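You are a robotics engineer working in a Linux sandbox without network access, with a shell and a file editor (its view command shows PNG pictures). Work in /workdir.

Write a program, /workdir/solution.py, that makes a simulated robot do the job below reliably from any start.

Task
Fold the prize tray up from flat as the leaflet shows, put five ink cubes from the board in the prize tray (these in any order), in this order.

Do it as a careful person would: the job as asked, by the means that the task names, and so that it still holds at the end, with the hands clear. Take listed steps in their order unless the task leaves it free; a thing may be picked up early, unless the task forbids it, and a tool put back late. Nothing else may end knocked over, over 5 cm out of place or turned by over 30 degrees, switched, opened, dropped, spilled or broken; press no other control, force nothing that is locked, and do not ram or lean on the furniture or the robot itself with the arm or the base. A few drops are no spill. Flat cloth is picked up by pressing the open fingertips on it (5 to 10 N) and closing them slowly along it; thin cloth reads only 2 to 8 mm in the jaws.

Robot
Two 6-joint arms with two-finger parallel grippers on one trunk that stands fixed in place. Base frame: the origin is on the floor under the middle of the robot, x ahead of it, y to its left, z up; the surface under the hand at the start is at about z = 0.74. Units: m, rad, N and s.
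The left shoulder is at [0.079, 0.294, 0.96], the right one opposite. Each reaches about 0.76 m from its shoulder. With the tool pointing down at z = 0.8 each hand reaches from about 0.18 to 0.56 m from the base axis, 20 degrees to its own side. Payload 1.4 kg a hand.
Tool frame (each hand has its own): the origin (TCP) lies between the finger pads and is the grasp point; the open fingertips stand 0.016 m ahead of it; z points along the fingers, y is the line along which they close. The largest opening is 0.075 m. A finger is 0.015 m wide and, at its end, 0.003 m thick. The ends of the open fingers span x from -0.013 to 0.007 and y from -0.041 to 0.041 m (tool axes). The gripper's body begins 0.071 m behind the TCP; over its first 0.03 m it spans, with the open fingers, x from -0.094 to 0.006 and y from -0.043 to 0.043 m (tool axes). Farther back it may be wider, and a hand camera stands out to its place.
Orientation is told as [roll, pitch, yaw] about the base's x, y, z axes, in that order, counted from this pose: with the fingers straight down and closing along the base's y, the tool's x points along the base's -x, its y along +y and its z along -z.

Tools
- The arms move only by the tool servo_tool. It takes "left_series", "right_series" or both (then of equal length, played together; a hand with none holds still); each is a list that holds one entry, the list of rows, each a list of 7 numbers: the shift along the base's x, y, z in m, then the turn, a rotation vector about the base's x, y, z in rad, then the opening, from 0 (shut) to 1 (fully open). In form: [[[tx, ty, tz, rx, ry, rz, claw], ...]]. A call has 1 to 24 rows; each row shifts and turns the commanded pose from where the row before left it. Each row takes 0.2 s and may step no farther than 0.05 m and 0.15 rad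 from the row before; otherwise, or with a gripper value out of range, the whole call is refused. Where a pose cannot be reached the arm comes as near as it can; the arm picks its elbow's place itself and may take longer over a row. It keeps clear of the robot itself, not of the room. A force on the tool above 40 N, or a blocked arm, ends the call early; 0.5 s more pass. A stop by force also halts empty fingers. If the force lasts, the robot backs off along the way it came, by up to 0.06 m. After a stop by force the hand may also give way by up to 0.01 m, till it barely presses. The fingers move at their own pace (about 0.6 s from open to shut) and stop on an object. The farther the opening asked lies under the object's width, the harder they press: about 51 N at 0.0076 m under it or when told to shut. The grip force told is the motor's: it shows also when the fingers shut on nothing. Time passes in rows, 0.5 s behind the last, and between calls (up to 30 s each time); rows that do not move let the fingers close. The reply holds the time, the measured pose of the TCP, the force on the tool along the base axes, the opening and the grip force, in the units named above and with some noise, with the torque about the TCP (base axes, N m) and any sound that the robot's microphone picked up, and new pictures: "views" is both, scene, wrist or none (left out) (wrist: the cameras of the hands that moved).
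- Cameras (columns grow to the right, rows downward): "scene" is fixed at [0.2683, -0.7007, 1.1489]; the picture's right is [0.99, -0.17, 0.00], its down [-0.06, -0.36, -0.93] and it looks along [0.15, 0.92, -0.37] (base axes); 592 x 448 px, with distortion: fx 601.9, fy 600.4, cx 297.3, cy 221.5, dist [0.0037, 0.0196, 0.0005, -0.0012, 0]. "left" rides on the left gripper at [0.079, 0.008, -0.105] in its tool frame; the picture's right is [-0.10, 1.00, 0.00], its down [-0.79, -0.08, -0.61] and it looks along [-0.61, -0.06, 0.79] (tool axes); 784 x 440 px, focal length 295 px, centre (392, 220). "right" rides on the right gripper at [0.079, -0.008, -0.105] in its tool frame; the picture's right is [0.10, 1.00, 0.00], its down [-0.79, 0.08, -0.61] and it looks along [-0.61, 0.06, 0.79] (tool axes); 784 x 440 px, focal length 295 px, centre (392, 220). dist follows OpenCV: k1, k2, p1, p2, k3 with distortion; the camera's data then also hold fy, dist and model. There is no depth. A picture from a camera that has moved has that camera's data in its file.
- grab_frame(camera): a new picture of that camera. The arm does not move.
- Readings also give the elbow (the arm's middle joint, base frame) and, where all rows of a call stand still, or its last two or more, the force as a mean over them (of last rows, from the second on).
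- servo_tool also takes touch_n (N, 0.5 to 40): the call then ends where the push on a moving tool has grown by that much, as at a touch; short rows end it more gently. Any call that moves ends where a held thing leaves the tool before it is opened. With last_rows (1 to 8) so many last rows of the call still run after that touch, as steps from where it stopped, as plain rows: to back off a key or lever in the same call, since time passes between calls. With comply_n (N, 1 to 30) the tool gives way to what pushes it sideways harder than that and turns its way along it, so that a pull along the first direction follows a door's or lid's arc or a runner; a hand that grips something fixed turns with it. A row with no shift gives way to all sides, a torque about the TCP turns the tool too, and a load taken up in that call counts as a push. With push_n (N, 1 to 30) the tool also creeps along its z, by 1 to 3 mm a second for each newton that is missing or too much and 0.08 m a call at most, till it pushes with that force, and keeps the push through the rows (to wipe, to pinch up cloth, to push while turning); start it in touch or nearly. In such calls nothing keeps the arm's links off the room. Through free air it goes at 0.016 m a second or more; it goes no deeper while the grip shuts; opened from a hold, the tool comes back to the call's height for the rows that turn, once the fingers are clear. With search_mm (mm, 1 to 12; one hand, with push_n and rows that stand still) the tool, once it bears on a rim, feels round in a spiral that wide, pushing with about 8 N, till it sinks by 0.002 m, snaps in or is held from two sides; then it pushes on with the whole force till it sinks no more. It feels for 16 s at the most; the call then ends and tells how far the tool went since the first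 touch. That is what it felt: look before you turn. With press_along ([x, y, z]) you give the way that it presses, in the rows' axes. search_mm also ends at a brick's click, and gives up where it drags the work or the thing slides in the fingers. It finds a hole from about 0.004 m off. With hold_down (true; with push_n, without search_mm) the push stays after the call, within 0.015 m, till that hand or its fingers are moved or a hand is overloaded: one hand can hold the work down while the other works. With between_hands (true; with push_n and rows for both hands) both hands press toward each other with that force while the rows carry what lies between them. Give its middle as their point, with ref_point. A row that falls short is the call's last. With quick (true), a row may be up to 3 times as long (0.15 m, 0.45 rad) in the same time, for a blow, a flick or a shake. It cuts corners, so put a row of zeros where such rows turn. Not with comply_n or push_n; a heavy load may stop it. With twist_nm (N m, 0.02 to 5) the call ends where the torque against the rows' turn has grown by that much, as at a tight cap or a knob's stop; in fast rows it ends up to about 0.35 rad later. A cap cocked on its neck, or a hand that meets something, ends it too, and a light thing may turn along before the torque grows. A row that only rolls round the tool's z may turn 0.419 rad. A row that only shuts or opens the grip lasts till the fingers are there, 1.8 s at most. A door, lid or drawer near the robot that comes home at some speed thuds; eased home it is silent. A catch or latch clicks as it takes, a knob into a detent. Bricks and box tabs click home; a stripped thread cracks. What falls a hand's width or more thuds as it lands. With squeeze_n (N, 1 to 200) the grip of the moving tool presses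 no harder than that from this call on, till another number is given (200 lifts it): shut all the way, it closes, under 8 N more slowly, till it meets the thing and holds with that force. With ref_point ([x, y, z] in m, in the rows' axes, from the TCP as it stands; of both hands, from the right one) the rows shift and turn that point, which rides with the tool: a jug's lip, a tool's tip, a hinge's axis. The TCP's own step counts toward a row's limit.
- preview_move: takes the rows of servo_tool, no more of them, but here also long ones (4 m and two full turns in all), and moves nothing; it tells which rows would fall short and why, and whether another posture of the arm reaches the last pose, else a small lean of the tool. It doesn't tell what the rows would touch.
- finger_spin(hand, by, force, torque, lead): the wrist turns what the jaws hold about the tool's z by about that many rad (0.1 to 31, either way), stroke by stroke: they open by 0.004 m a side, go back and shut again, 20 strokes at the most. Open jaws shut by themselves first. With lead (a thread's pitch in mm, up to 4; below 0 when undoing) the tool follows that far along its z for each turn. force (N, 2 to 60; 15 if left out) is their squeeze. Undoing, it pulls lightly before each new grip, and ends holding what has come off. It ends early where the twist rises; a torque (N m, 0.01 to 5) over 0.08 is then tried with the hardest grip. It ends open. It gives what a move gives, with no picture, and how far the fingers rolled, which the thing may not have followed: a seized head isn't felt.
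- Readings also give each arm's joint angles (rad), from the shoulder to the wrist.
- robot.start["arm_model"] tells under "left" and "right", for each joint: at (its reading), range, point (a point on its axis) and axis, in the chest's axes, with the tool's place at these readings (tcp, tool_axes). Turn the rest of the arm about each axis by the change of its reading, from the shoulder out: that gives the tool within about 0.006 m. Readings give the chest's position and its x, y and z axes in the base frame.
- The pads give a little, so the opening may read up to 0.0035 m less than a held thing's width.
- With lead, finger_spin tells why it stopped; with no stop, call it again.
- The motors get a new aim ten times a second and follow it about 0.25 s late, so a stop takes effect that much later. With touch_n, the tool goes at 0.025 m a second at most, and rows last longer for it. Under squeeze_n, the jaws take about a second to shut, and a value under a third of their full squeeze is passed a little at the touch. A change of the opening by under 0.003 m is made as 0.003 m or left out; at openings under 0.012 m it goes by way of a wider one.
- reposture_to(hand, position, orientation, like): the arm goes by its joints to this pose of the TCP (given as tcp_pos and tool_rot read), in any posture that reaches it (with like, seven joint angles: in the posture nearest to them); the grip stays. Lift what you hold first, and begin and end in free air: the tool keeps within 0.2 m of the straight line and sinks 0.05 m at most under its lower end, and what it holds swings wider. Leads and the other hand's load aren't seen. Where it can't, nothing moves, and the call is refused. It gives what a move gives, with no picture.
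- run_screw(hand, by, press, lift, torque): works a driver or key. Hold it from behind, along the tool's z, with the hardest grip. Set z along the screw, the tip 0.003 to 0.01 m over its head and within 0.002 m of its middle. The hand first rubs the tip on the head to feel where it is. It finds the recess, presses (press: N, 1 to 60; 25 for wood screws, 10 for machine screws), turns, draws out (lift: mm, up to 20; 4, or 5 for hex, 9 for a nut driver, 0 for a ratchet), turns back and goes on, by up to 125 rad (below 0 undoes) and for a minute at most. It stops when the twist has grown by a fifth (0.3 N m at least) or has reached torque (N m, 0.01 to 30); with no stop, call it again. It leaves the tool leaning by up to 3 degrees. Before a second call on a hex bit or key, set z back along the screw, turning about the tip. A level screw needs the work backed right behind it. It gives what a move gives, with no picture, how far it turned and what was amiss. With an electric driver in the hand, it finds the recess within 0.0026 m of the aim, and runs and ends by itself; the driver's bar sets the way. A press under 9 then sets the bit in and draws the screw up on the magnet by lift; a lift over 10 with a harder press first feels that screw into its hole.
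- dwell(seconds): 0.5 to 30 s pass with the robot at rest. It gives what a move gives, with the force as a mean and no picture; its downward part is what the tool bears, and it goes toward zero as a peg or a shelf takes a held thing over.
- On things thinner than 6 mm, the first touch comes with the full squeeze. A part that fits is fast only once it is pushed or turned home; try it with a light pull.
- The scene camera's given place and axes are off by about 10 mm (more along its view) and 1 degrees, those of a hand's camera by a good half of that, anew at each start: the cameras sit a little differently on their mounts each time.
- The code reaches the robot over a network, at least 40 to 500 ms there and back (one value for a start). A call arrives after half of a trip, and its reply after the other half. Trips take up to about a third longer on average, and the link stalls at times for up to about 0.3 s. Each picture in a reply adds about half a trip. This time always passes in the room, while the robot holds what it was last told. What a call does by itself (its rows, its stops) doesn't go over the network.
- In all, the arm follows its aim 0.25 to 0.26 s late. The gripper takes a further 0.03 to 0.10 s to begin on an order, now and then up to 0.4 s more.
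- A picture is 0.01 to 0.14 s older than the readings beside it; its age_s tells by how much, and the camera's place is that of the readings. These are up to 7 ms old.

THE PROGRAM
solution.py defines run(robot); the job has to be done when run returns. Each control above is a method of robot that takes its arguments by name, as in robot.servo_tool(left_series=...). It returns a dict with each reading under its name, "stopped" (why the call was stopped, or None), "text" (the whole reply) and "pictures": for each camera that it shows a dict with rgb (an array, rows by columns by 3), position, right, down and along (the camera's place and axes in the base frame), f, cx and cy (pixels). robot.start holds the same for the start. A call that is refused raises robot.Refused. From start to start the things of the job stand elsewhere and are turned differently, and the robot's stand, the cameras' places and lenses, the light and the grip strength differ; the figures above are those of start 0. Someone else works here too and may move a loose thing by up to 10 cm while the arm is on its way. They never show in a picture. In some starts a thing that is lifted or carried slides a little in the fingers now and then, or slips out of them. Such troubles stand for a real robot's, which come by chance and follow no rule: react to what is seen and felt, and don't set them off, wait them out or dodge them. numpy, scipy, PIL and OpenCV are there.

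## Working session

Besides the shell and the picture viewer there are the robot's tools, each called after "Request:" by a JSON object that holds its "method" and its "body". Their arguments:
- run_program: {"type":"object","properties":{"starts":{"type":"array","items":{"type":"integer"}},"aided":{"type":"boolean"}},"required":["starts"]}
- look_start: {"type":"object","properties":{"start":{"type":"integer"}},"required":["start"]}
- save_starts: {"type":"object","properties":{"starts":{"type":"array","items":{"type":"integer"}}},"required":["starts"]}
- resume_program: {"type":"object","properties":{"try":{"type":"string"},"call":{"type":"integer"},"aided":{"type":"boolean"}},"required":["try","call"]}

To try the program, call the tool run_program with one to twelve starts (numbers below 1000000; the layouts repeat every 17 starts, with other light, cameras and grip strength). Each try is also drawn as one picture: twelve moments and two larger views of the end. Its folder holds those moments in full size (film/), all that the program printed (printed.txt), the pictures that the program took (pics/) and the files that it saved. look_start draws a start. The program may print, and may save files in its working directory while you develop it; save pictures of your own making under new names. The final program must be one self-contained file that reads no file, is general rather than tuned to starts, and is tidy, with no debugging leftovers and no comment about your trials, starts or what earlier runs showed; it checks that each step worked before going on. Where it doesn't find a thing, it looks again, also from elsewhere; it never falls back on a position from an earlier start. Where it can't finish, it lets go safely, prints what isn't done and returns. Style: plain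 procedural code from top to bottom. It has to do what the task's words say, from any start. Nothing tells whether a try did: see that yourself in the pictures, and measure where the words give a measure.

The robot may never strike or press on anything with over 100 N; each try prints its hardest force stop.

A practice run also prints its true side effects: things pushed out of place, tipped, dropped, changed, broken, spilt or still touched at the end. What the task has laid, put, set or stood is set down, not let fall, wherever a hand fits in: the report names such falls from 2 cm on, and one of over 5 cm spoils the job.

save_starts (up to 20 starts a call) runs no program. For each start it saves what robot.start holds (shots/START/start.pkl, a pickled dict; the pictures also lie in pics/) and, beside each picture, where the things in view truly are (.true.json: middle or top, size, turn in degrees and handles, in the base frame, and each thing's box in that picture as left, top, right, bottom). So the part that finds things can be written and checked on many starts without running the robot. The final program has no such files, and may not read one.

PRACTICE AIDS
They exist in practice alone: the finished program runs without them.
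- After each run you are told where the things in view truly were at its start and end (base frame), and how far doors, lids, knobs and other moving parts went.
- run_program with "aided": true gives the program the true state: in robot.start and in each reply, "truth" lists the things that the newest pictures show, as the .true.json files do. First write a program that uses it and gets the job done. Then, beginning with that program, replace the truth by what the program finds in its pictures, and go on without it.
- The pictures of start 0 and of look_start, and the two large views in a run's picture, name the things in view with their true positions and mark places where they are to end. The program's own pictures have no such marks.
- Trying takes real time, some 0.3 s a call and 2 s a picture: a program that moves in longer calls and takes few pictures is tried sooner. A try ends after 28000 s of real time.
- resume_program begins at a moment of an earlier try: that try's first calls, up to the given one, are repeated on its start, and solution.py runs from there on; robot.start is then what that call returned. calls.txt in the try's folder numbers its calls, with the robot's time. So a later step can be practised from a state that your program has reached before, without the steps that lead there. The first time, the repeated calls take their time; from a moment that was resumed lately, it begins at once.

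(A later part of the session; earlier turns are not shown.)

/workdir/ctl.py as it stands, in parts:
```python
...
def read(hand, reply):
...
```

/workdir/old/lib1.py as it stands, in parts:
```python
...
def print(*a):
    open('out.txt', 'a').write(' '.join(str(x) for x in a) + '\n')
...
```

```bash
cd /workdir; cat t_lib.py; ls runs/073_start59/k | awk '$1>="0420" && $1<="0440"'; python3 -c "
import cv2, numpy as np
a=[cv2.imread('runs/073_start59/k/%04d.jpg'%n) for n in (423,424)]
cv2.imwrite('v/a.png', np.hstack(a))"
```

```text
import pickle,glob,types,sys,os
for f in 'a_base.py b_arm.py c_see.py d_fold.py e_cubes.py f_run.py dev.py'.split(): exec(compile(open(f).read(),f,'exec'))
def keep(*a): pass
def say(*a): print(*a)
def hands(s):
    r=types.SimpleNamespace(start=pickle.load(open(f'shots/{s}/start.pkl','rb')))
    return make_hand(r,'left'),make_hand(r,'right')
def load_view(d,n,frame=None):
    k=pickle.load(open(f'{d}/k/{n:04d}.pkl','rb')); h=k['hand']; h['frame']=frame or k['frame']
    h['reply']=dict(pictures={h['name']:dict(rgb=np.ascontiguousarray(cv2.imread(f'{d}/k/{n:04d}.jpg')[...,::-1]))})
    return take_view(h),k
def tile(ims,cols,name='v/a.png',size=1600):
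    while len(ims)%cols: ims.append(ims[0]*0)
    im=np.vstack([np.hstack(ims[i:i+cols]) for i in range(0,len(ims),cols)])
    s=min(1,size/im.shape[1],size/im.shape[0]); cv2.imwrite(name,cv2.resize(im,None,fx=s,fy=s,interpolation=cv2.INTER_AREA))
0423.jpg
0423.pkl
0424.jpg
0424.pkl
0432.jpg
0432.pkl
0433.jpg
0433.pkl
0435.jpg
0435.pkl
```

View /workdir/v/a.png

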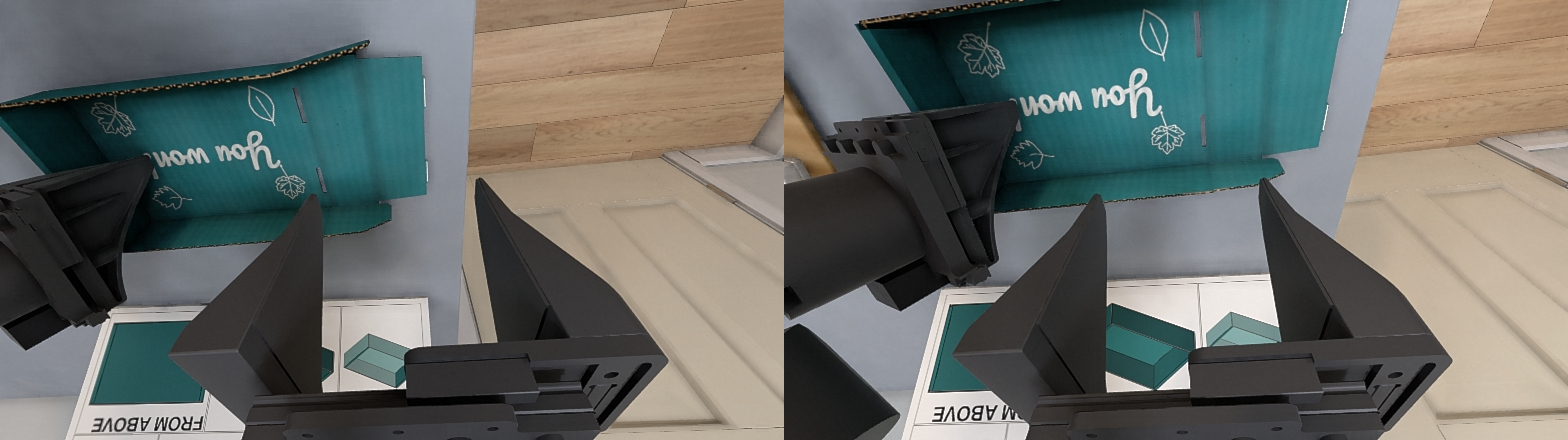

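```bash
cd /workdir; grep -E "LIFT|folded|STATE|carried|drag|CRASH|Error|STOP" runs/073_start60/out.txt | sed -E 's/ l at .*\|//' | cut -c1-130 | awk 'NR<=60 || NR%12==0' | head -120
```

```text
STATE cal call 20 real 67 cpu 5
31 LIFT v1 rest -2.0 wall x1 w39.4 g0 rolled 36 389,107,-120 
40 LIFT v2 rest 1.0 wall x1 w62.4 g12 rolled 36 390,107,-120 
52 LIFT v3 rest 0.0 wall x1 w40.5 g0 rolled 36 390,107,-120 
61 LIFT v0 rest 1.0 wall x1 w64.3 g8 rolled 36 386,108,-119 
72 LIFT v1 rest 1.0 wall x1 w40.8 g0 rolled 36 384,108,-118 
81 LIFT v2 rest 0.0 wall x1 w58.1 g15 rolled 36 385,108,-118 
93 LIFT v3 rest 0.0 wall x1 w38.3 g0 rolled 36 387,107,-119 
102 LIFT v0 rest 1.0 wall x1 w65.6 g15 rolled 36 386,106,-118 
114 LIFT v1 rest 0.0 wall x1 w38.6 g0 rolled 36 385,106,-118 
123 LIFT v2 rest 0.0 wall x1 w61.3 g15 rolled 36 386,106,-118 
134 LIFT v3 rest 1.0 wall x1 w42.7 g8 rolled 36 388,106,-118 
143 LIFT v0 rest 0.0 wall x1 w63.7 g14 rolled 36 390,105,-119 
155 LIFT v1 rest 2.0 wall x1 w40.5 g0 rolled 36 389,105,-119 
164 LIFT v2 rest 1.0 wall x1 w60.5 g14 rolled 36 390,105,-118 
176 LIFT v3 rest 0.0 wall x1 w38.9 g0 rolled 36 391,104,-119 
185 LIFT v0 rest 2.0 wall x1 w68.3 g14 rolled 36 389,104,-118 
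197 LIFT v1 rest 1.0 wall x1 w39.7 g0 rolled 36 387,105,-117 
206 LIFT v2 rest 1.0 wall x1 w61.3 g11 rolled 36 388,104,-117 
218 LIFT v3 rest 0.0 wall x1 w40.8 g0 rolled 36 388,104,-117 
227 LIFT v0 rest 1.0 wall x1 w64.8 g14 rolled 36 386,105,-116 
239 LIFT v1 rest 1.0 wall x1 w38.6 g0 rolled 36 385,104,-116 
248 LIFT v2 rest 1.0 wall x1 w62.1 g16 rolled 36 386,105,-116 
260 LIFT v3 rest 0.0 wall x1 w39.7 g0 rolled 36 387,104,-116 
269 LIFT v0 rest 0.0 wall x1 w64.0 g8 rolled 36 383,104,-115 
281 LIFT v1 rest 1.0 wall x1 w40.8 g0 rolled 36 381,104,-114 
290 LIFT v2 rest 1.0 wall x1 w62.1 g15 rolled 36 381,105,-114 
302 LIFT v3 rest 0.0 wall x1 w38.9 g0 rolled 36 383,104,-114 
310 LIFT v0 rest 0.0 wall x1 w60.2 g12 rolled 36 379,105,-113 
322 LIFT v1 rest 0.0 wall x1 w40.8 g0 rolled 36 380,104,-113 
331 LIFT v2 rest 0.0 wall x1 w59.7 g14 rolled 36 382,103,-114 
343 LIFT v3 rest 0.0 wall x1 w40.8 g0 rolled 36 386,103,-114 
352 LIFT v0 rest 1.0 wall x1 w62.4 g14 rolled 36 387,102,-115 
364 LIFT v1 rest 2.0 wall x1 w40.8 g0 rolled 36 389,101,-115 
373 LIFT v2 rest 0.0 wall x1 w60.5 g12 rolled 36 390,101,-115 
385 LIFT v3 rest 0.0 wall x1 w40.0 g0 rolled 36 390,101,-115 
394 LIFT v0 rest 0.0 wall x1 w63.5 g14 rolled 36 390,100,-115 
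406 LIFT v1 rest 1.0 wall x1 w39.4 g0 rolled 36 390,100,-114 
415 LIFT v2 rest 0.0 wall x1 w60.5 g11 rolled 36 386,101,-113 
427 LIFT v3 rest 0.0 wall x1 w38.9 g0 rolled 36 386,100,-113 
436 LIFT v0 rest 0.0 wall x1 w65.1 g16 rolled 36 382,100,-111 
448 LIFT v1 rest 1.0 wall x1 w39.7 g0 rolled 36 381,100,-111 
457 LIFT v2 rest 0.0 wall x1 w61.0 g14 rolled 36 381,100,-111 
469 LIFT v3 rest 1.0 wall x1 w40.8 g0 rolled 36 382,100,-111 
478 LIFT v0 rest 0.0 wall x-1 w65.1 g10 rolled 36 374,101,-109 
491 LIFT v1 rest 0.0 wall x1 w40.2 g0 rolled 36 375,101,-109 
500 LIFT v2 rest -2.0 wall x1 w62.4 g9 rolled 36 375,100,-109 
511 LIFT v3 rest -2.0 wall x1 w38.1 g0 rolled 36 375,100,-109 
520 LIFT v0 rest -2.0 wall x1 w62.4 g9 rolled 36 374,100,-109 
532 LIFT v1 rest -2.0 wall x1 w39.7 g0 rolled 36 375,100,-109 
541 LIFT v2 rest -2.0 wall x1 w64.5 g16 rolled 36 376,99,-109 
553 LIFT v3 rest -2.0 wall x1 w39.2 g0 rolled 36 376,98,-109 
562 LIFT v0 rest -2.0 wall x1 w66.7 g15 rolled 36 376,97,-109 
574 LIFT v1 rest -2.0 wall x1 w41.3 g0 rolled 36 375,97,-108 
583 LIFT v2 rest -1.0 wall x1 w64.8 g12 rolled 36 375,96,-108 
594 LIFT v3 rest -2.0 wall x1 w39.2 g0 rolled 36 375,95,-108 
603 LIFT v0 rest 2.0 wall x1 w64.5 g12 rolled 36 375,95,-108 
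615 LIFT v1 rest -1.0 wall x1 w40.8 g0 rolled 36 374,95,-107 
624 LIFT v2 rest -1.0 wall x1 w61.8 g15 rolled 36 374,94,-107 
636 LIFT v3 rest -2.0 wall x1 w39.4 g0 rolled 36 375,94,-108 
761 LIFT v3 rest -1.0 wall x1 w40.5 g0 rolled 36 383,90,-109 
886 LIFT v3 rest -1.0 wall x1 w40.5 g0 rolled 36 388,85,-111 
1012 LIFT v3 rest -2.0 wall x1 w40.8 g0 rolled 36 394,82,-111 
1136 LIFT v3 rest 0.0 wall x1 w38.3 g0 rolled 36 398,79,-111 
1260 LIFT v3 rest 0.0 wall x1 w38.9 g0 rolled 36 407,77,-114 
1358 LIFT v0 rest 0.0 wall x1 w63.5 g16 rolled 36 407,78,-113 
1484 LIFT v0 rest 0.0 wall x1 w68.0 g8 rolled 36 407,79,-112 
1610 LIFT v0 rest 3.0 wall x1 w61.6 g5 rolled 36 410,79,-112 
1736 LIFT v0 rest 0.0 wall x1 w64.8 g15 rolled 36 409,81,-110 
1861 LIFT v0 rest 0.0 wall x1 w64.8 g15 rolled 36 411,81,-110 
1987 LIFT v0 rest 0.0 wall x1 w64.8 g16 rolled 36 410,83,-109 
2112 LIFT v0 rest 3.0 wall x1 w67.8 g16 rolled 36 410,83,-107 
2238 LIFT v0 rest 0.0 wall x1 w64.0 g11 rolled 36 408,83,-106 
2363 LIFT v0 rest 1.0 wall x1 w65.1 g14 rolled 36 405,83,-104 
2487 LIFT v0 rest -2.0 wall x1 w66.7 g8 rolled 36 401,82,-102 
2589 LIFT v1 rest -2.0 wall x1 w39.2 g0 rolled 36 403,82,-103 
2715 LIFT v1 rest -2.0 wall x1 w40.8 g0 rolled 36 408,80,-104 
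2840 LIFT v1 rest -2.0 wall x1 w39.4 g0 rolled 36 414,76,-106 
2967 LIFT v1 rest 3.0 wall x1 w39.7 g0 rolled 36 423,75,-108 
3092 LIFT v1 rest 0.0 wall x1 w38.1 g0 rolled 36 426,76,-109 
3217 LIFT v1 rest 1.0 wall x1 w38.3 g0 rolled 36 422,77,-108 
3342 LIFT v1 rest 2.0 wall x1 w41.6 g0 rolled 36 423,76,-108 
3480 LIFT v2 rest 2.0 wall x1 w62.1 g15 rolled 36 425,71,-107 
3613 LIFT v2 rest 1.0 wall x1 w62.4 g12 rolled 36 418,67,-105 
3751 LIFT v2 rest -2.0 wall x1 w62.1 g14 rolled 36 417,65,-104 
3853 LIFT v3 rest 0.0 wall x1 w40.0 g0 rolled 36 421,64,-106 
3966 folded 142 in39 362,58,-92 bw:126 rbe:-10 
4074 LIFT v2 rest 40.0 wall x-1 w61.0 g5 rolled 21 402,176,-90 bw:84 fw:100 lbe:-8 rbe:(-8) 
STATE tuck1_4207 call 4207 real 11336 cpu 435
4348 LIFT v3 rest 38.0 end x-0 w54.5 g7 rolled 28 391,177,91 bw:(90) fw:(92) lbe:90 lfe:90 liw:86 low:89 lwt:93 rbe:91 rfe:(79) ri
CRASH Traceback (most recent call last):
```

```bash
cd /workdir; cat t_lift.py; python3 t_lift.py 073 2>&1 | tail -40
```

```text
import re,glob,sys,collections
rows=collections.defaultdict(list)
for f in glob.glob('runs/%s_*/out.txt'%sys.argv[1]) if len(sys.argv)==2 else sum([glob.glob('runs/%s_*/out.txt'%a) for a in sys.argv[1:]],[]):
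    L=open(f).read().split('\n')
    for k,l in enumerate(L):
        m=re.search(r'LIFT v(\d) rest ([-\d.]+) (\w+) x(-?\d) w([\d.]+) g(\d+) rolled (\d+).* w([\d.]+) ',l)
        if m:
            v,rest,kind,x,w,g,top,w2=m.groups(); rest=float(rest)
            tail=l.split('|')[-1]
            nxt=next((x for x in L[k+1:k+6] if '==' in x),'')
            rows[kind,min(int(rest//8)*8 if rest>=8 else (0 if rest<3 else 3),48)].append((rest,int(top),float(w),float(w2),v,'STOP' in l,tail))
for key in sorted(rows):
    r=rows[key]; print(key,len(r))
    if key[1]>=8:
        for x in r[:14]: print('   ',x[:6], ' '.join(re.findall(r'\b(?:[bf]w|[lr]iw|[lr]wt):\d+' if key[0]=='wall' else r'\b(?:[lr]iw|[lr]wt):\d+',x[6])))
('wall', 16) 8
    (16.0, 36, 67.0, 41.7, '0', False) fw:43
    (18.0, 36, 63.2, 42.4, '2', False) bw:92
    (20.0, 36, 65.1, 42.9, '3', False) bw:92
    (19.0, 36, 66.7, 42.1, '3', True) bw:40
    (19.0, 36, 66.7, 48.8, '3', False) bw:85
    (20.0, 28, 65.8, 51.3, '1', False) bw:88 fw:65
    (17.0, 36, 67.3, 41.8, '3', True) bw:84 fw:31
    (20.0, 36, 64.8, 46.5, '1', False) bw:86 fw:73
('wall', 24) 13
    (24.0, 36, 67.6, 47.3, '1', False) fw:90
    (30.0, 36, 65.3, 43.2, '0', False) bw:94 fw:85
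    (28.0, 36, 66.5, 35.5, '3', False) bw:108 fw:81
    (28.0, 36, 64.5, 38.1, '0', False) bw:84 fw:76
    (29.0, 36, 65.3, 41.6, '0', False) bw:84 fw:88
    (24.0, 36, 61.9, 35.9, '1', False) bw:94
    (25.0, 36, 61.7, 36.7, '0', False) bw:81 fw:64
    (31.0, 31, 66.9, 47.7, '1', False) bw:81 fw:82
    (29.0, 36, 59.1, 33.3, '3', False) bw:84 fw:109
    (29.0, 32, 64.5, 46.4, '2', False) bw:82 fw:73
    (29.0, 36, 61.0, 33.5, '0', False) bw:110
    (30.0, 36, 57.8, 32.7, '0', False) bw:83 fw:112
    (31.0, 32, 60.5, 36.4, '0', False) bw:84 fw:100
('wall', 32) 10
    (32.0, 32, 64.8, 46.1, '2', False) fw:78
    (38.0, 22, 63.4, 39.3, '3', False) fw:94
    (34.0, 35, 60.0, 30.1, '3', False) bw:116
    (32.0, 31, 65.8, 36.0, '3', False) bw:81 fw:105
    (32.0, 36, 58.5, 32.6, '0', False) bw:110
    (36.0, 26, 63.2, 43.7, '3', False) bw:82 fw:88
    (32.0, 24, 65.3, 41.6, '2', False) bw:88 fw:89
    (32.0, 36, 57.8, 31.3, '0', False) bw:114
    (35.0, 30, 61.2, 30.4, '0', False) bw:111
    (36.0, 30, 59.5, 31.8, '2', False) bw:86 fw:110
('wall', 40) 5
    (40.0, 21, 61.0, 37.0, '2', False) bw:84 fw:100
    (44.0, 19, 53.9, 33.4, '1', False) bw:84 fw:105
    (41.0, 29, 52.2, 26.6, '2', False) bw:81 fw:116
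    (40.0, 23, 58.6, 37.5, '0', False) bw:104
    (43.0, 15, 62.3, 38.4, '0', False) bw:97
```

```bash
cd /workdir; ls runs | cut -d_ -f1 | sort | uniq -c | tail -14 | tr '\n' ' '; cat > t_catch.py <<'E'
import re,glob,sys,collections
tot=collections.defaultdict(lambda:[0,0])
for f in sorted(sum([glob.glob('runs/%s_*/out.txt'%a) for a in sys.argv[1:]],[])):
    L=open(f).read().split('\n'); s=''; cnt=0
    for k,l in enumerate(L):
        m=re.search(r'LIFT v(\d) rest ([-\d.]+) (\w+) x(-?\d) w([\d.]+) g(\d+) rolled (\d+).* w([\d.]+) ',l)
        if m and float(m[2])<8:
            v,rest,kind,x,w,g,top,w2=m.groups()
            nx=None
            for l2 in L[k+1:]:
                m2=re.search(r'LIFT v(\d) rest ([-\d.]+) (\w+) x(-?\d)',l2)
                if m2 and m2[3]==kind and (kind=='end' or m2[4]==x): nx=float(m2[2]); break
            ok= nx is not None and nx>=8
            cnt+=1
            if cnt<40:
                s+=('%s%s%s'%({'wall':{'1':'F','-1':'N'}.get(x,'W'),'end':'e'}[kind],v,'* ' if ok else ' '))
            if 'start60' not in f:
                t=tot[kind,x if kind=='wall' else '',v]; t[0]+=ok; t[1]+=1
    print(f.split('/')[1],s)
for k in sorted(tot): print(k,tot[k])
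E
python3 t_catch.py 070 071 072 073
```

```text
      2 060       8 061      10 062       1 063       1 064       1 065       1 066       1 067       1 068       1 069       4 070       3 071       1 072      12 073 070_start52 F1 F2 F3 F0 F1* N0 N1 N2 N3 N0 N1 N2 N3 N0 N1* e1* e0 e1 e2 e3 e0 e1 e2* 
070_start57 F1 F2* N1 N2 N3 N0* e1 e2 e3* e3 e0 e1 e2* 
070_start58 
070_start62 N1 F2 F0 N1 F2* N1 N2* e3 e0* e1* 
071_start1 
071_start4 
071_start9 
072_start52 
073_start51 F2 N3 F0 N1 N3* F0 F1 F2 F3 F0 F1 F2* e0 e1 e2* e0 e1 e2 e3 e0 e1 e2* 
073_start53 F1 F2* N1 N2 N3 N0 N1 N2* e1 e2 e3 e0* e0 e1 e2* 
073_start55 F2 N3 F0 F2 N3 F1* N1 N2 N3 N0* e3 e0 e1 e2 e3 e0 e1* e2 e3 e0 e1* 
073_start56 N1 F2 F3 F0 N1 F2 F3 N0 F1* N0 N1* e0 e1* e1 e2 e3 e0* 
073_start59 N1 F2 F3 F0 N1 F2 N3 F0* N2 N3 N0 N1 N2* e1 e2 e3 e0* e1 e2* 
073_start60 F1 F2 F3 F0 F1 F2 F3 F0 F1 F2 F3 F0 F1 F2 F3 F0 F1 F2 F3 F0 F1 F2 F3 F0 F1 F2 F3 F0 F1 F2 F3 F0 F1 F2 F3 F0 F1 F2 F3 
073_start61 F1 F2 F3 F0 F1 F2* N0 N1 N2* e0 e1 e2 e3 e0 e1* e1 e2* 
073_start63 N1 F2* N3* e3 e0 e1* e0 e1 e2 e3* 
073_start65 F1 F2* N1 N2 N3 N0 N1 N2 N0 N1 N2 N0* e3 e0 e1 e2* e3 e0 e1* 
073_start66 F1 F2* N1 N2 N3 N0 N1 N2 N3 N0 N1 N2 N3 N0 N1 N2 N3 N0 N2 N3 N0 N2 N3* e0 e1 e2* e3 e0 e1 e2 e3 e0* 
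073_start67 W1 W2 W3 W0 W1 W2* N1 N2* e2 e3 e0* e0 e1* 
073_start75 F1 F2* N1 N2 N3 N0 N2 N3 N0 N1 N2* e1 e2 e3 e0 e1* e1 e2 e3* 
('end', '', '0') [6, 27]
('end', '', '1') [10, 31]
('end', '', '2') [9, 23]
('end', '', '3') [3, 21]
('wall', '-0', '1') [0, 2]
('wall', '-0', '3') [0, 1]
('wall', '-1', '0') [3, 20]
('wall', '-1', '1') [2, 29]
('wall', '-1', '2') [6, 23]
('wall', '-1', '3') [3, 21]
('wall', '0', '0') [0, 1]
('wall', '0', '2') [1, 2]
('wall', '1', '0') [1, 10]
('wall', '1', '1') [3, 13]
('wall', '1', '2') [9, 20]
('wall', '1', '3') [0, 6]
```

```bash
cd /workdir; awk '$1 ~ /^[0-9]+$/ {n=$1} n>=0 && n<=105' runs/073_start60/out.txt | cut -c1-170
```

```text
find 0.71 [-0.028  0.016  0.   ] -30.0
sight left 1 1 0.02
sight left 2 2 0.42
sight left 3 3 0.45
sight left 4 4 0.75
sight left 5 5 0.80
sight left 6 6 0.93
sight left 7 7 1.00
sight left 8 8 0.99
sight right 1 1 0.03
sight right 2 2 0.42
sight right 3 3 0.48
sight right 4 4 0.63
sight right 5 5 0.74
sight right 6 6 0.78
sight right 7 7 0.75
STATE cal call 20 real 67 cpu 5
22 == 386,108,-119 
31 LIFT v1 rest -2.0 wall x1 w39.4 g0 rolled 36 l at 61,-6,22 e -6,-0,-6 F -3,-0,19 w29.4 H0  | 389,107,-120 
34 == 387,107,-120 
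40 LIFT v2 rest 1.0 wall x1 w62.4 g12 rolled 36 l at 53,3,28 e -6,-1,-5 F -3,-1,16 w46.4 H1  | 390,107,-120 
43 == 389,107,-120 
52 LIFT v3 rest 0.0 wall x1 w40.5 g0 rolled 36 l at 64,-1,22 e -7,0,-6 F -3,-1,15 w27.8 H-0  | 390,107,-120 
55 == 383,109,-118 
61 LIFT v0 rest 1.0 wall x1 w64.3 g8 rolled 36 l at 50,-3,28 e -7,0,-5 F -7,-0,21 w46.7 H0  | 386,108,-119 
64 == 385,108,-118 
72 LIFT v1 rest 1.0 wall x1 w40.8 g0 rolled 36 l at 60,-4,23 e -6,0,-6 F -4,-1,18 w30.5 H-1  | 384,108,-118 
75 == 381,109,-117 
81 LIFT v2 rest 0.0 wall x1 w58.1 g15 rolled 36 l at 57,-1,26 e -6,0,-6 F -5,1,20 w41.3 H-0  | 385,108,-118 
84 == 385,108,-118 
93 LIFT v3 rest 0.0 wall x1 w38.3 g0 rolled 36 l at 68,-6,22 e -6,-1,-6 F -3,1,18 w25.9 H1  | 387,107,-119 
96 == 383,107,-117 
102 LIFT v0 rest 1.0 wall x1 w65.6 g15 rolled 36 l at 48,-3,28 e -8,1,-6 F -4,0,19 w47.0 H0  | 386,106,-118 
105 == 384,107,-117 
```

```bash
cd /workdir; awk '$1 ~ /^[0-9]+$/ {n=$1} n>=3850 && n<=4330' runs/073_start60/out.txt | grep -E "LIFT|drag|carried|STOP|CRASH|^--" | cut -c1-150; echo; grep -E "LIFT" runs/073_start66/out.txt | cut -c1-130 | head -34; grep -c "drag" runs/073_start60/out.txt;  grep "LIFT" runs/073_start60/out.txt | grep -c "x-1"
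```

```text
3853 LIFT v3 rest 0.0 wall x1 w40.0 g0 rolled 36 l at 67,-4,21 e -6,-0,-7 F -5,1,20 w30.0 H0  | 421,64,-106 
3862 LIFT v0 rest 2.0 wall x1 w64.8 g12 rolled 36 l at 50,-5,27 e -7,0,-6 F -7,3,25 w48.6 H-0  | 420,64,-105 
3875 LIFT v1 rest 0.0 wall x1 w40.5 g0 rolled 36 l at 58,5,21 e -6,1,-7 F -3,1,20 w30.5 H1  | 419,63,-105 bw:3 
3884 LIFT v2 rest 1.0 wall x1 w62.1 g12 rolled 36 l at 55,3,26 e -4,-1,-7 F -2,-0,16 w45.1 H-1  | 417,65,-105 bw:4 
3896 LIFT v3 rest 5.0 wall x1 w41.3 g12 rolled 36 l at 69,-5,25 e -3,-1,-4 F -5,1,22 w40.5 H0  | 419,65,-105 bw:43 rbe:-3 
3905 LIFT v0 rest 3.0 wall x1 w65.1 g8 rolled 36 l at 55,-5,28 e -3,-2,-6 F -1,1,14 w49.7 H-0  | 411,65,-103 bw:12 
3914 LIFT v1 rest 8.0 wall x1 w68.3 g15 rolled 36 l at 54,-1,35 e 1,-3,1 F 2,-0,1 w45.9 H0 STOP stopped in row 7 (left hand): the arm was blocked; the
3924 LIFT v2 rest 8.0 wall x1 w67.8 g12 rolled 36 l at 48,-4,28 e -4,-0,-6 F 0,2,18 w52.4 H-0  | 397,67,-102 bw:69 rbe:-8 
3933 LIFT v3 rest 10.0 wall x1 w67.5 g8 rolled 36 l at 57,-2,33 e 5,1,-0 F 1,1,1 w44.8 H1 STOP stopped in row 7 (left hand): the held thing left the t
3942 LIFT v0 rest 10.0 wall x1 w64.3 g12 rolled 36 l at 51,-0,28 e -3,1,-5 F 0,2,18 w49.1 H-0  | 376,65,-98 bw:75 rbe:-12 
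3950 LIFT v1 rest 11.0 wall x1 w67.2 g12 rolled 36 l at 46,-2,28 e -4,1,-5 F 2,3,18 w49.7 H-0  | 367,63,-96 bw:82 rbe:-16 
3958 LIFT v2 rest 18.0 wall x1 w63.2 g10 rolled 36 l at 47,-2,26 e -4,0,-6 F 2,1,18 w42.4 H0  | 361,60,-94 bw:92 rbe:-18 
3974 folded 158 in48 l at 39,-4,24 e 16,-2,3 F 1,0,0 w23.2 H-0 STOP stopped in row 20 (left hand): the force on the tool passed its limit  | 342,54,-8
-- settle [0.385 0.175 0.74 ] 0.766 -4.897
3998 carried 4 l at 144,115,25 e 2,-1,4 F 1,-0,1 w1.1 H1  | 394,176,-89 t2 bw:85 lbe:-8 rbe:-8 
4010 LIFT v3 rest 5.0 wall x-1 w40.5 g0 rolled 36 l at -70,5,24 e 6,-0,-4 F -1,-1,13 w30.5 H-0  | 390,176,-89 bw:85 lbe:(-8) rbe:(-8) 
4019 LIFT v0 rest -2.0 wall x-1 w65.9 g11 rolled 36 l at -55,6,31 e 5,1,-3 F -2,-2,13 w50.0 H0  | 386,176,-89 bw:85 lbe:-8 rbe:(-8) 
4031 LIFT v1 rest -2.0 wall x-1 w42.9 g21 rolled 36 l at -68,8,25 e 5,-0,-4 F -1,-1,12 w30.0 H0  | 383,176,-90 bw:85 lbe:(-8) rbe:(-8) 
4040 LIFT v2 rest -2.0 wall x-1 w61.8 g10 rolled 36 l at -58,-3,29 e 3,0,-4 F 1,-0,11 w47.5 H0  | 381,176,-90 bw:85 fw:13 lbe:(-8) rbe:-8 
4049 LIFT v3 rest 14.0 wall x-1 w65.9 g12 rolled 36 l at -53,1,29 e 2,-0,-4 F -2,0,10 w48.9 H0  | 388,176,-90 bw:85 fw:56 lbe:-8 rbe:(-8) 
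4058 LIFT v0 rest 28.0 wall x-1 w64.5 g11 rolled 36 l at -54,4,26 e -6,1,-4 F 2,-3,13 w38.1 H0  | 397,176,-90 bw:84 fw:76 lbe:-8 rbe:(-8) 
4066  l at -62,2,19 e 1,1,2 F 0,-1,1 w65.6 H0 STOP stopped in row 3 (left hand): the force on the tool passed its limit a | 403,177,-90 bw:84 fw:43 lb
4074 LIFT v2 rest 40.0 wall x-1 w61.0 g5 rolled 21 l at -44,1,23 e 5,-0,-3 F -5,0,16 w37.0 H0  | 402,176,-90 bw:84 fw:100 lbe:-8 rbe:(-8) 
4133 LIFT v3 rest -2.0 end x0 w40.5 g6 rolled 28 l at -18,157,26 e 0,0,-1 F 2,2,19 w38.1 H19  | 401,179,-91 bw:(78) fw:(82) lbe:75 liw:30 rbe:-8 
4151 LIFT v0 rest 2.0 end x0 w59.4 g8 rolled 28 l at -19,149,28 e 0,0,-3 F 0,3,19 w48.6 H18  | 402,180,-91 bw:(78) fw:(75) lbe:83 lfe:96 liw:38 lwt:8 
4160 LIFT v1 rest 12.0 end x0 w63.7 g11 rolled 28 l at -15,139,28 e -1,-1,-3 F -2,6,18 w50.2 H17  | 402,180,-90 bw:(84) fw:(81) lbe:115 lfe:97 liw:59 
4169 LIFT v2 rest 24.0 end x0 w58.9 g9 rolled 28 l at -13,134,24 e -1,-6,-5 F -4,7,18 w39.4 H18  | 402,181,-90 bw:(86) fw:(81) lbe:112 lfe:96 liw:74 l
4178 LIFT v3 rest 36.0 end x0 w45.6 g5 rolled 28 l at -14,130,22 e -0,-5,-5 F -3,6,19 w28.6 H18  | 402,181,-90 bw:(86) fw:(82) lbe:111 lfe:95 liw:88 l
-- settle [0.385 0.175 0.74 ] 0.002 -179.044
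4238 carried 21 l at -26,-63,23 e 46,-59,2 F 6,-3,-1 w1.4 H1  | 392,181,165 t1 bw:89 fw:87 lbe:90 lfe:90 liw:93 low:89 lwt:87 rbe:-8 
4239 carried 21 l at -76,-5,21 e -3,-1,0 F -0,-1,2 w1.4 H1  | 390,176,90 t1 bw:89 fw:87 lbe:90 lfe:90 liw:93 low:89 lwt:87 rbe:-8 
4272 LIFT v0 rest 0.0 end x-0 w57.5 g11 rolled 28 l at 18,-143,27 e -0,5,-4 F 1,-2,20 w46.2 H18  | 390,176,90 bw:(89) fw:(87) lbe:90 lfe:90 liw:86 low
4285 LIFT v1 rest 0.0 end x-0 w43.2 g16 rolled 28 l at 18,-152,23 e -1,3,-4 F 1,-1,19 w31.1 H18  | 391,176,90 bw:(90) fw:(88) lbe:90 lfe:90 liw:86 low
4295 LIFT v2 rest 4.0 end x-0 w56.4 g4 rolled 28 l at 8,-153,26 e -0,-3,-4 F -3,-3,15 w42.9 H17  | 391,176,90 bw:(90) fw:(88) lbe:90 lfe:90 liw:86 low
4308 LIFT v3 rest 4.0 end x-0 w41.8 g1 rolled 28 l at 21,-157,26 e 0,0,-1 F 3,-2,21 w40.0 H17  | 391,177,90 bw:(90) fw:(88) lbe:90 lfe:90 liw:86 low:8
4318 LIFT v0 rest 2.0 end x-0 w62.9 g8 rolled 28 l at 16,-142,27 e -0,6,-4 F 5,-3,20 w47.3 H18  | 391,177,91 bw:(90) fw:(88) lbe:90 lfe:90 liw:86 low:
4328 LIFT v1 rest 10.0 end x-0 w63.2 g12 rolled 28 l at 14,-142,28 e 1,-0,-3 F 2,-8,17 w49.1 H18  | 391,177,91 bw:(90) fw:(90) lbe:90 lfe:90 liw:86 lo

30 LIFT v1 rest 0.0 wall x1 w50.0 g13 rolled 36 l at 59,4,24 e -3,0,-7 F -6,1,21 w36.2 H0  | 396,43,-112 
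40 LIFT v2 rest 0.0 wall x1 w63.2 g15 rolled 36 l at 53,3,28 e -4,-1,-5 F -0,2,14 w47.8 H0  | 392,44,-112 bw:23 
49 LIFT v3 rest 19.0 wall x1 w66.7 g11 rolled 36 l at 59,1,33 e 10,-2,1 F 1,0,1 w42.1 H-1 STOP stopped in row 7 (left hand): the a
58 LIFT v0 rest 40.0 wall x1 w58.6 g5 rolled 23 l at 38,2,22 e -8,-1,-4 F -2,3,24 w37.5 H-0  | 381,49,-112 bw:104 
111 LIFT v1 rest 1.0 wall x-1 w41.8 g8 rolled 36 l at -70,10,25 e 5,1,-4 F -0,-0,16 w29.7 H-0  | 381,96,-90 bw:83 
120 LIFT v2 rest -2.0 wall x-1 w62.9 g4 rolled 32 l at -60,0,30 e 4,-0,-3 F -3,0,16 w49.4 H0  | 378,96,-91 bw:83 
131 LIFT v3 rest -2.0 wall x-1 w40.2 g0 rolled 36 l at -70,7,25 e 6,0,-3 F -0,-1,15 w30.2 H0  | 373,96,-91 bw:83 
139 LIFT v0 rest -2.0 wall x-1 w63.7 g10 rolled 36 l at -55,7,30 e 6,-1,-3 F -1,0,16 w45.9 H-0  | 370,97,-91 bw:83 
158 LIFT v1 rest 3.0 wall x-1 w47.0 g12 rolled 36 l at -66,9,27 e 6,-0,-3 F -1,-2,16 w34.0 H0  | 380,91,-91 bw:83 
167 LIFT v2 rest -2.0 wall x-1 w63.5 g14 rolled 32 l at -58,-1,29 e 5,0,-4 F 0,-1,12 w47.0 H-0  | 376,92,-91 bw:83 
179 LIFT v3 rest -2.0 wall x-1 w40.5 g0 rolled 36 l at -73,6,25 e 6,-0,-4 F -0,-1,14 w27.5 H0  | 373,92,-91 bw:83 
188 LIFT v0 rest -2.0 wall x-1 w66.2 g14 rolled 36 l at -53,7,31 e 6,0,-3 F 1,-1,14 w48.9 H0  | 369,92,-91 bw:83 
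208 LIFT v1 rest 0.0 wall x-1 w46.7 g12 rolled 36 l at -65,7,26 e 6,-0,-3 F -1,-0,16 w33.5 H0  | 377,92,-90 bw:83 
217 LIFT v2 rest -2.0 wall x-1 w61.3 g4 rolled 36 l at -57,2,29 e 4,0,-4 F -2,0,12 w44.3 H0  | 374,92,-90 bw:83 
229 LIFT v3 rest -2.0 wall x-1 w39.7 g0 rolled 36 l at -70,6,25 e 6,-1,-3 F -1,-1,15 w27.3 H-0  | 372,92,-90 bw:83 
238 LIFT v0 rest -1.0 wall x-1 w64.0 g11 rolled 36 l at -56,9,30 e 6,0,-3 F -2,-0,14 w45.9 H-0  | 366,92,-90 bw:83 
257 LIFT v1 rest 0.0 wall x-1 w42.1 g12 rolled 36 l at -68,9,25 e 6,-0,-4 F 1,-2,16 w28.9 H-0  | 380,94,-90 bw:83 
266 LIFT v2 rest -2.0 wall x-1 w62.9 g7 rolled 32 l at -59,2,29 e 4,-0,-3 F -3,0,14 w47.8 H-0  | 376,94,-90 bw:83 
278 LIFT v3 rest -2.0 wall x-1 w38.3 g0 rolled 36 l at -72,7,25 e 6,-0,-3 F -1,-0,14 w28.4 H0  | 374,94,-90 bw:83 
287 LIFT v0 rest -2.0 wall x-1 w62.9 g9 rolled 36 l at -56,8,30 e 7,-0,-3 F -1,-1,16 w45.1 H0  | 369,95,-90 bw:83 
312 LIFT v2 rest -2.0 wall x-1 w63.2 g10 rolled 32 l at -57,1,29 e 5,0,-4 F -0,-2,13 w47.0 H-1  | 377,92,-90 bw:83 
323 LIFT v3 rest -2.0 wall x-1 w40.2 g0 rolled 36 l at -71,6,25 e 5,-1,-3 F -1,0,15 w30.0 H-0  | 372,92,-90 bw:83 
332 LIFT v0 rest -2.0 wall x-1 w66.4 g10 rolled 36 l at -52,5,31 e 7,-0,-3 F -1,-1,15 w48.3 H-0  | 370,92,-90 bw:83 
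356 LIFT v2 rest -2.0 wall x-1 w61.3 g4 rolled 32 l at -59,2,29 e 5,0,-3 F 2,-2,13 w47.3 H-0  | 381,90,-90 bw:83 fw:5 
368 LIFT v3 rest 2.0 wall x-1 w38.9 g2 rolled 36 l at -75,8,29 e 3,-1,1 F -1,-1,15 w38.3 H1  | 375,91,-90 bw:83 fw:41 
385 LIFT v1 rest 12.0 wall x-1 w65.6 g12 rolled 36 l at -55,4,30 e 2,1,-3 F -4,1,16 w48.3 H-1  | 378,92,-91 bw:82 fw:56 
394 LIFT v2 rest 29.0 wall x-1 w64.5 g10 rolled 32 l at -51,2,29 e 0,1,-1 F -6,1,16 w46.4 H-1  | 387,92,-91 bw:82 fw:73 
402 LIFT v3 rest 36.0 wall x-1 w63.2 g7 rolled 26 l at -50,3,27 e 2,1,-1 F -5,0,17 w43.7 H-0  | 389,92,-92 bw:82 fw:88 
469 LIFT v0 rest -2.0 end x0 w57.2 g14 rolled 28 l at -17,150,28 e -0,3,-2 F 1,3,16 w45.6 H17  | 385,94,-92 bw:(75) fw:(76) lbe:80
482 LIFT v1 rest 4.0 end x0 w42.7 g3 rolled 28 l at -17,155,27 e 0,-1,-1 F -2,4,19 w40.0 H18  | 385,94,-92 bw:(82) fw:(81) lbe:76 
491 LIFT v2 rest 6.0 end x0 w52.4 g6 rolled 28 l at -15,155,26 e -0,4,-3 F 4,2,14 w38.9 H18  | 385,95,-92 bw:(82) fw:(82) lbe:79 l
501 LIFT v3 rest 14.0 end x0 w61.0 g5 rolled 28 l at -12,147,28 e -1,3,-3 F 4,6,14 w42.9 H17  | 385,95,-92 bw:(84) fw:(82) lbe:98 
511 LIFT v0 rest 16.0 end x0 w61.8 g7 rolled 28 l at -16,141,27 e -1,-2,-4 F -1,6,17 w44.0 H16  | 385,95,-92 bw:(84) fw:(82) lbe:1
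521 LIFT v1 rest 32.0 end x0 w54.3 g6 rolled 28 l at -16,131,24 e -0,-6,-4 F 1,7,15 w34.0 H17  | 385,95,-92 bw:(84) fw:(82) lbe:11
0
8
```

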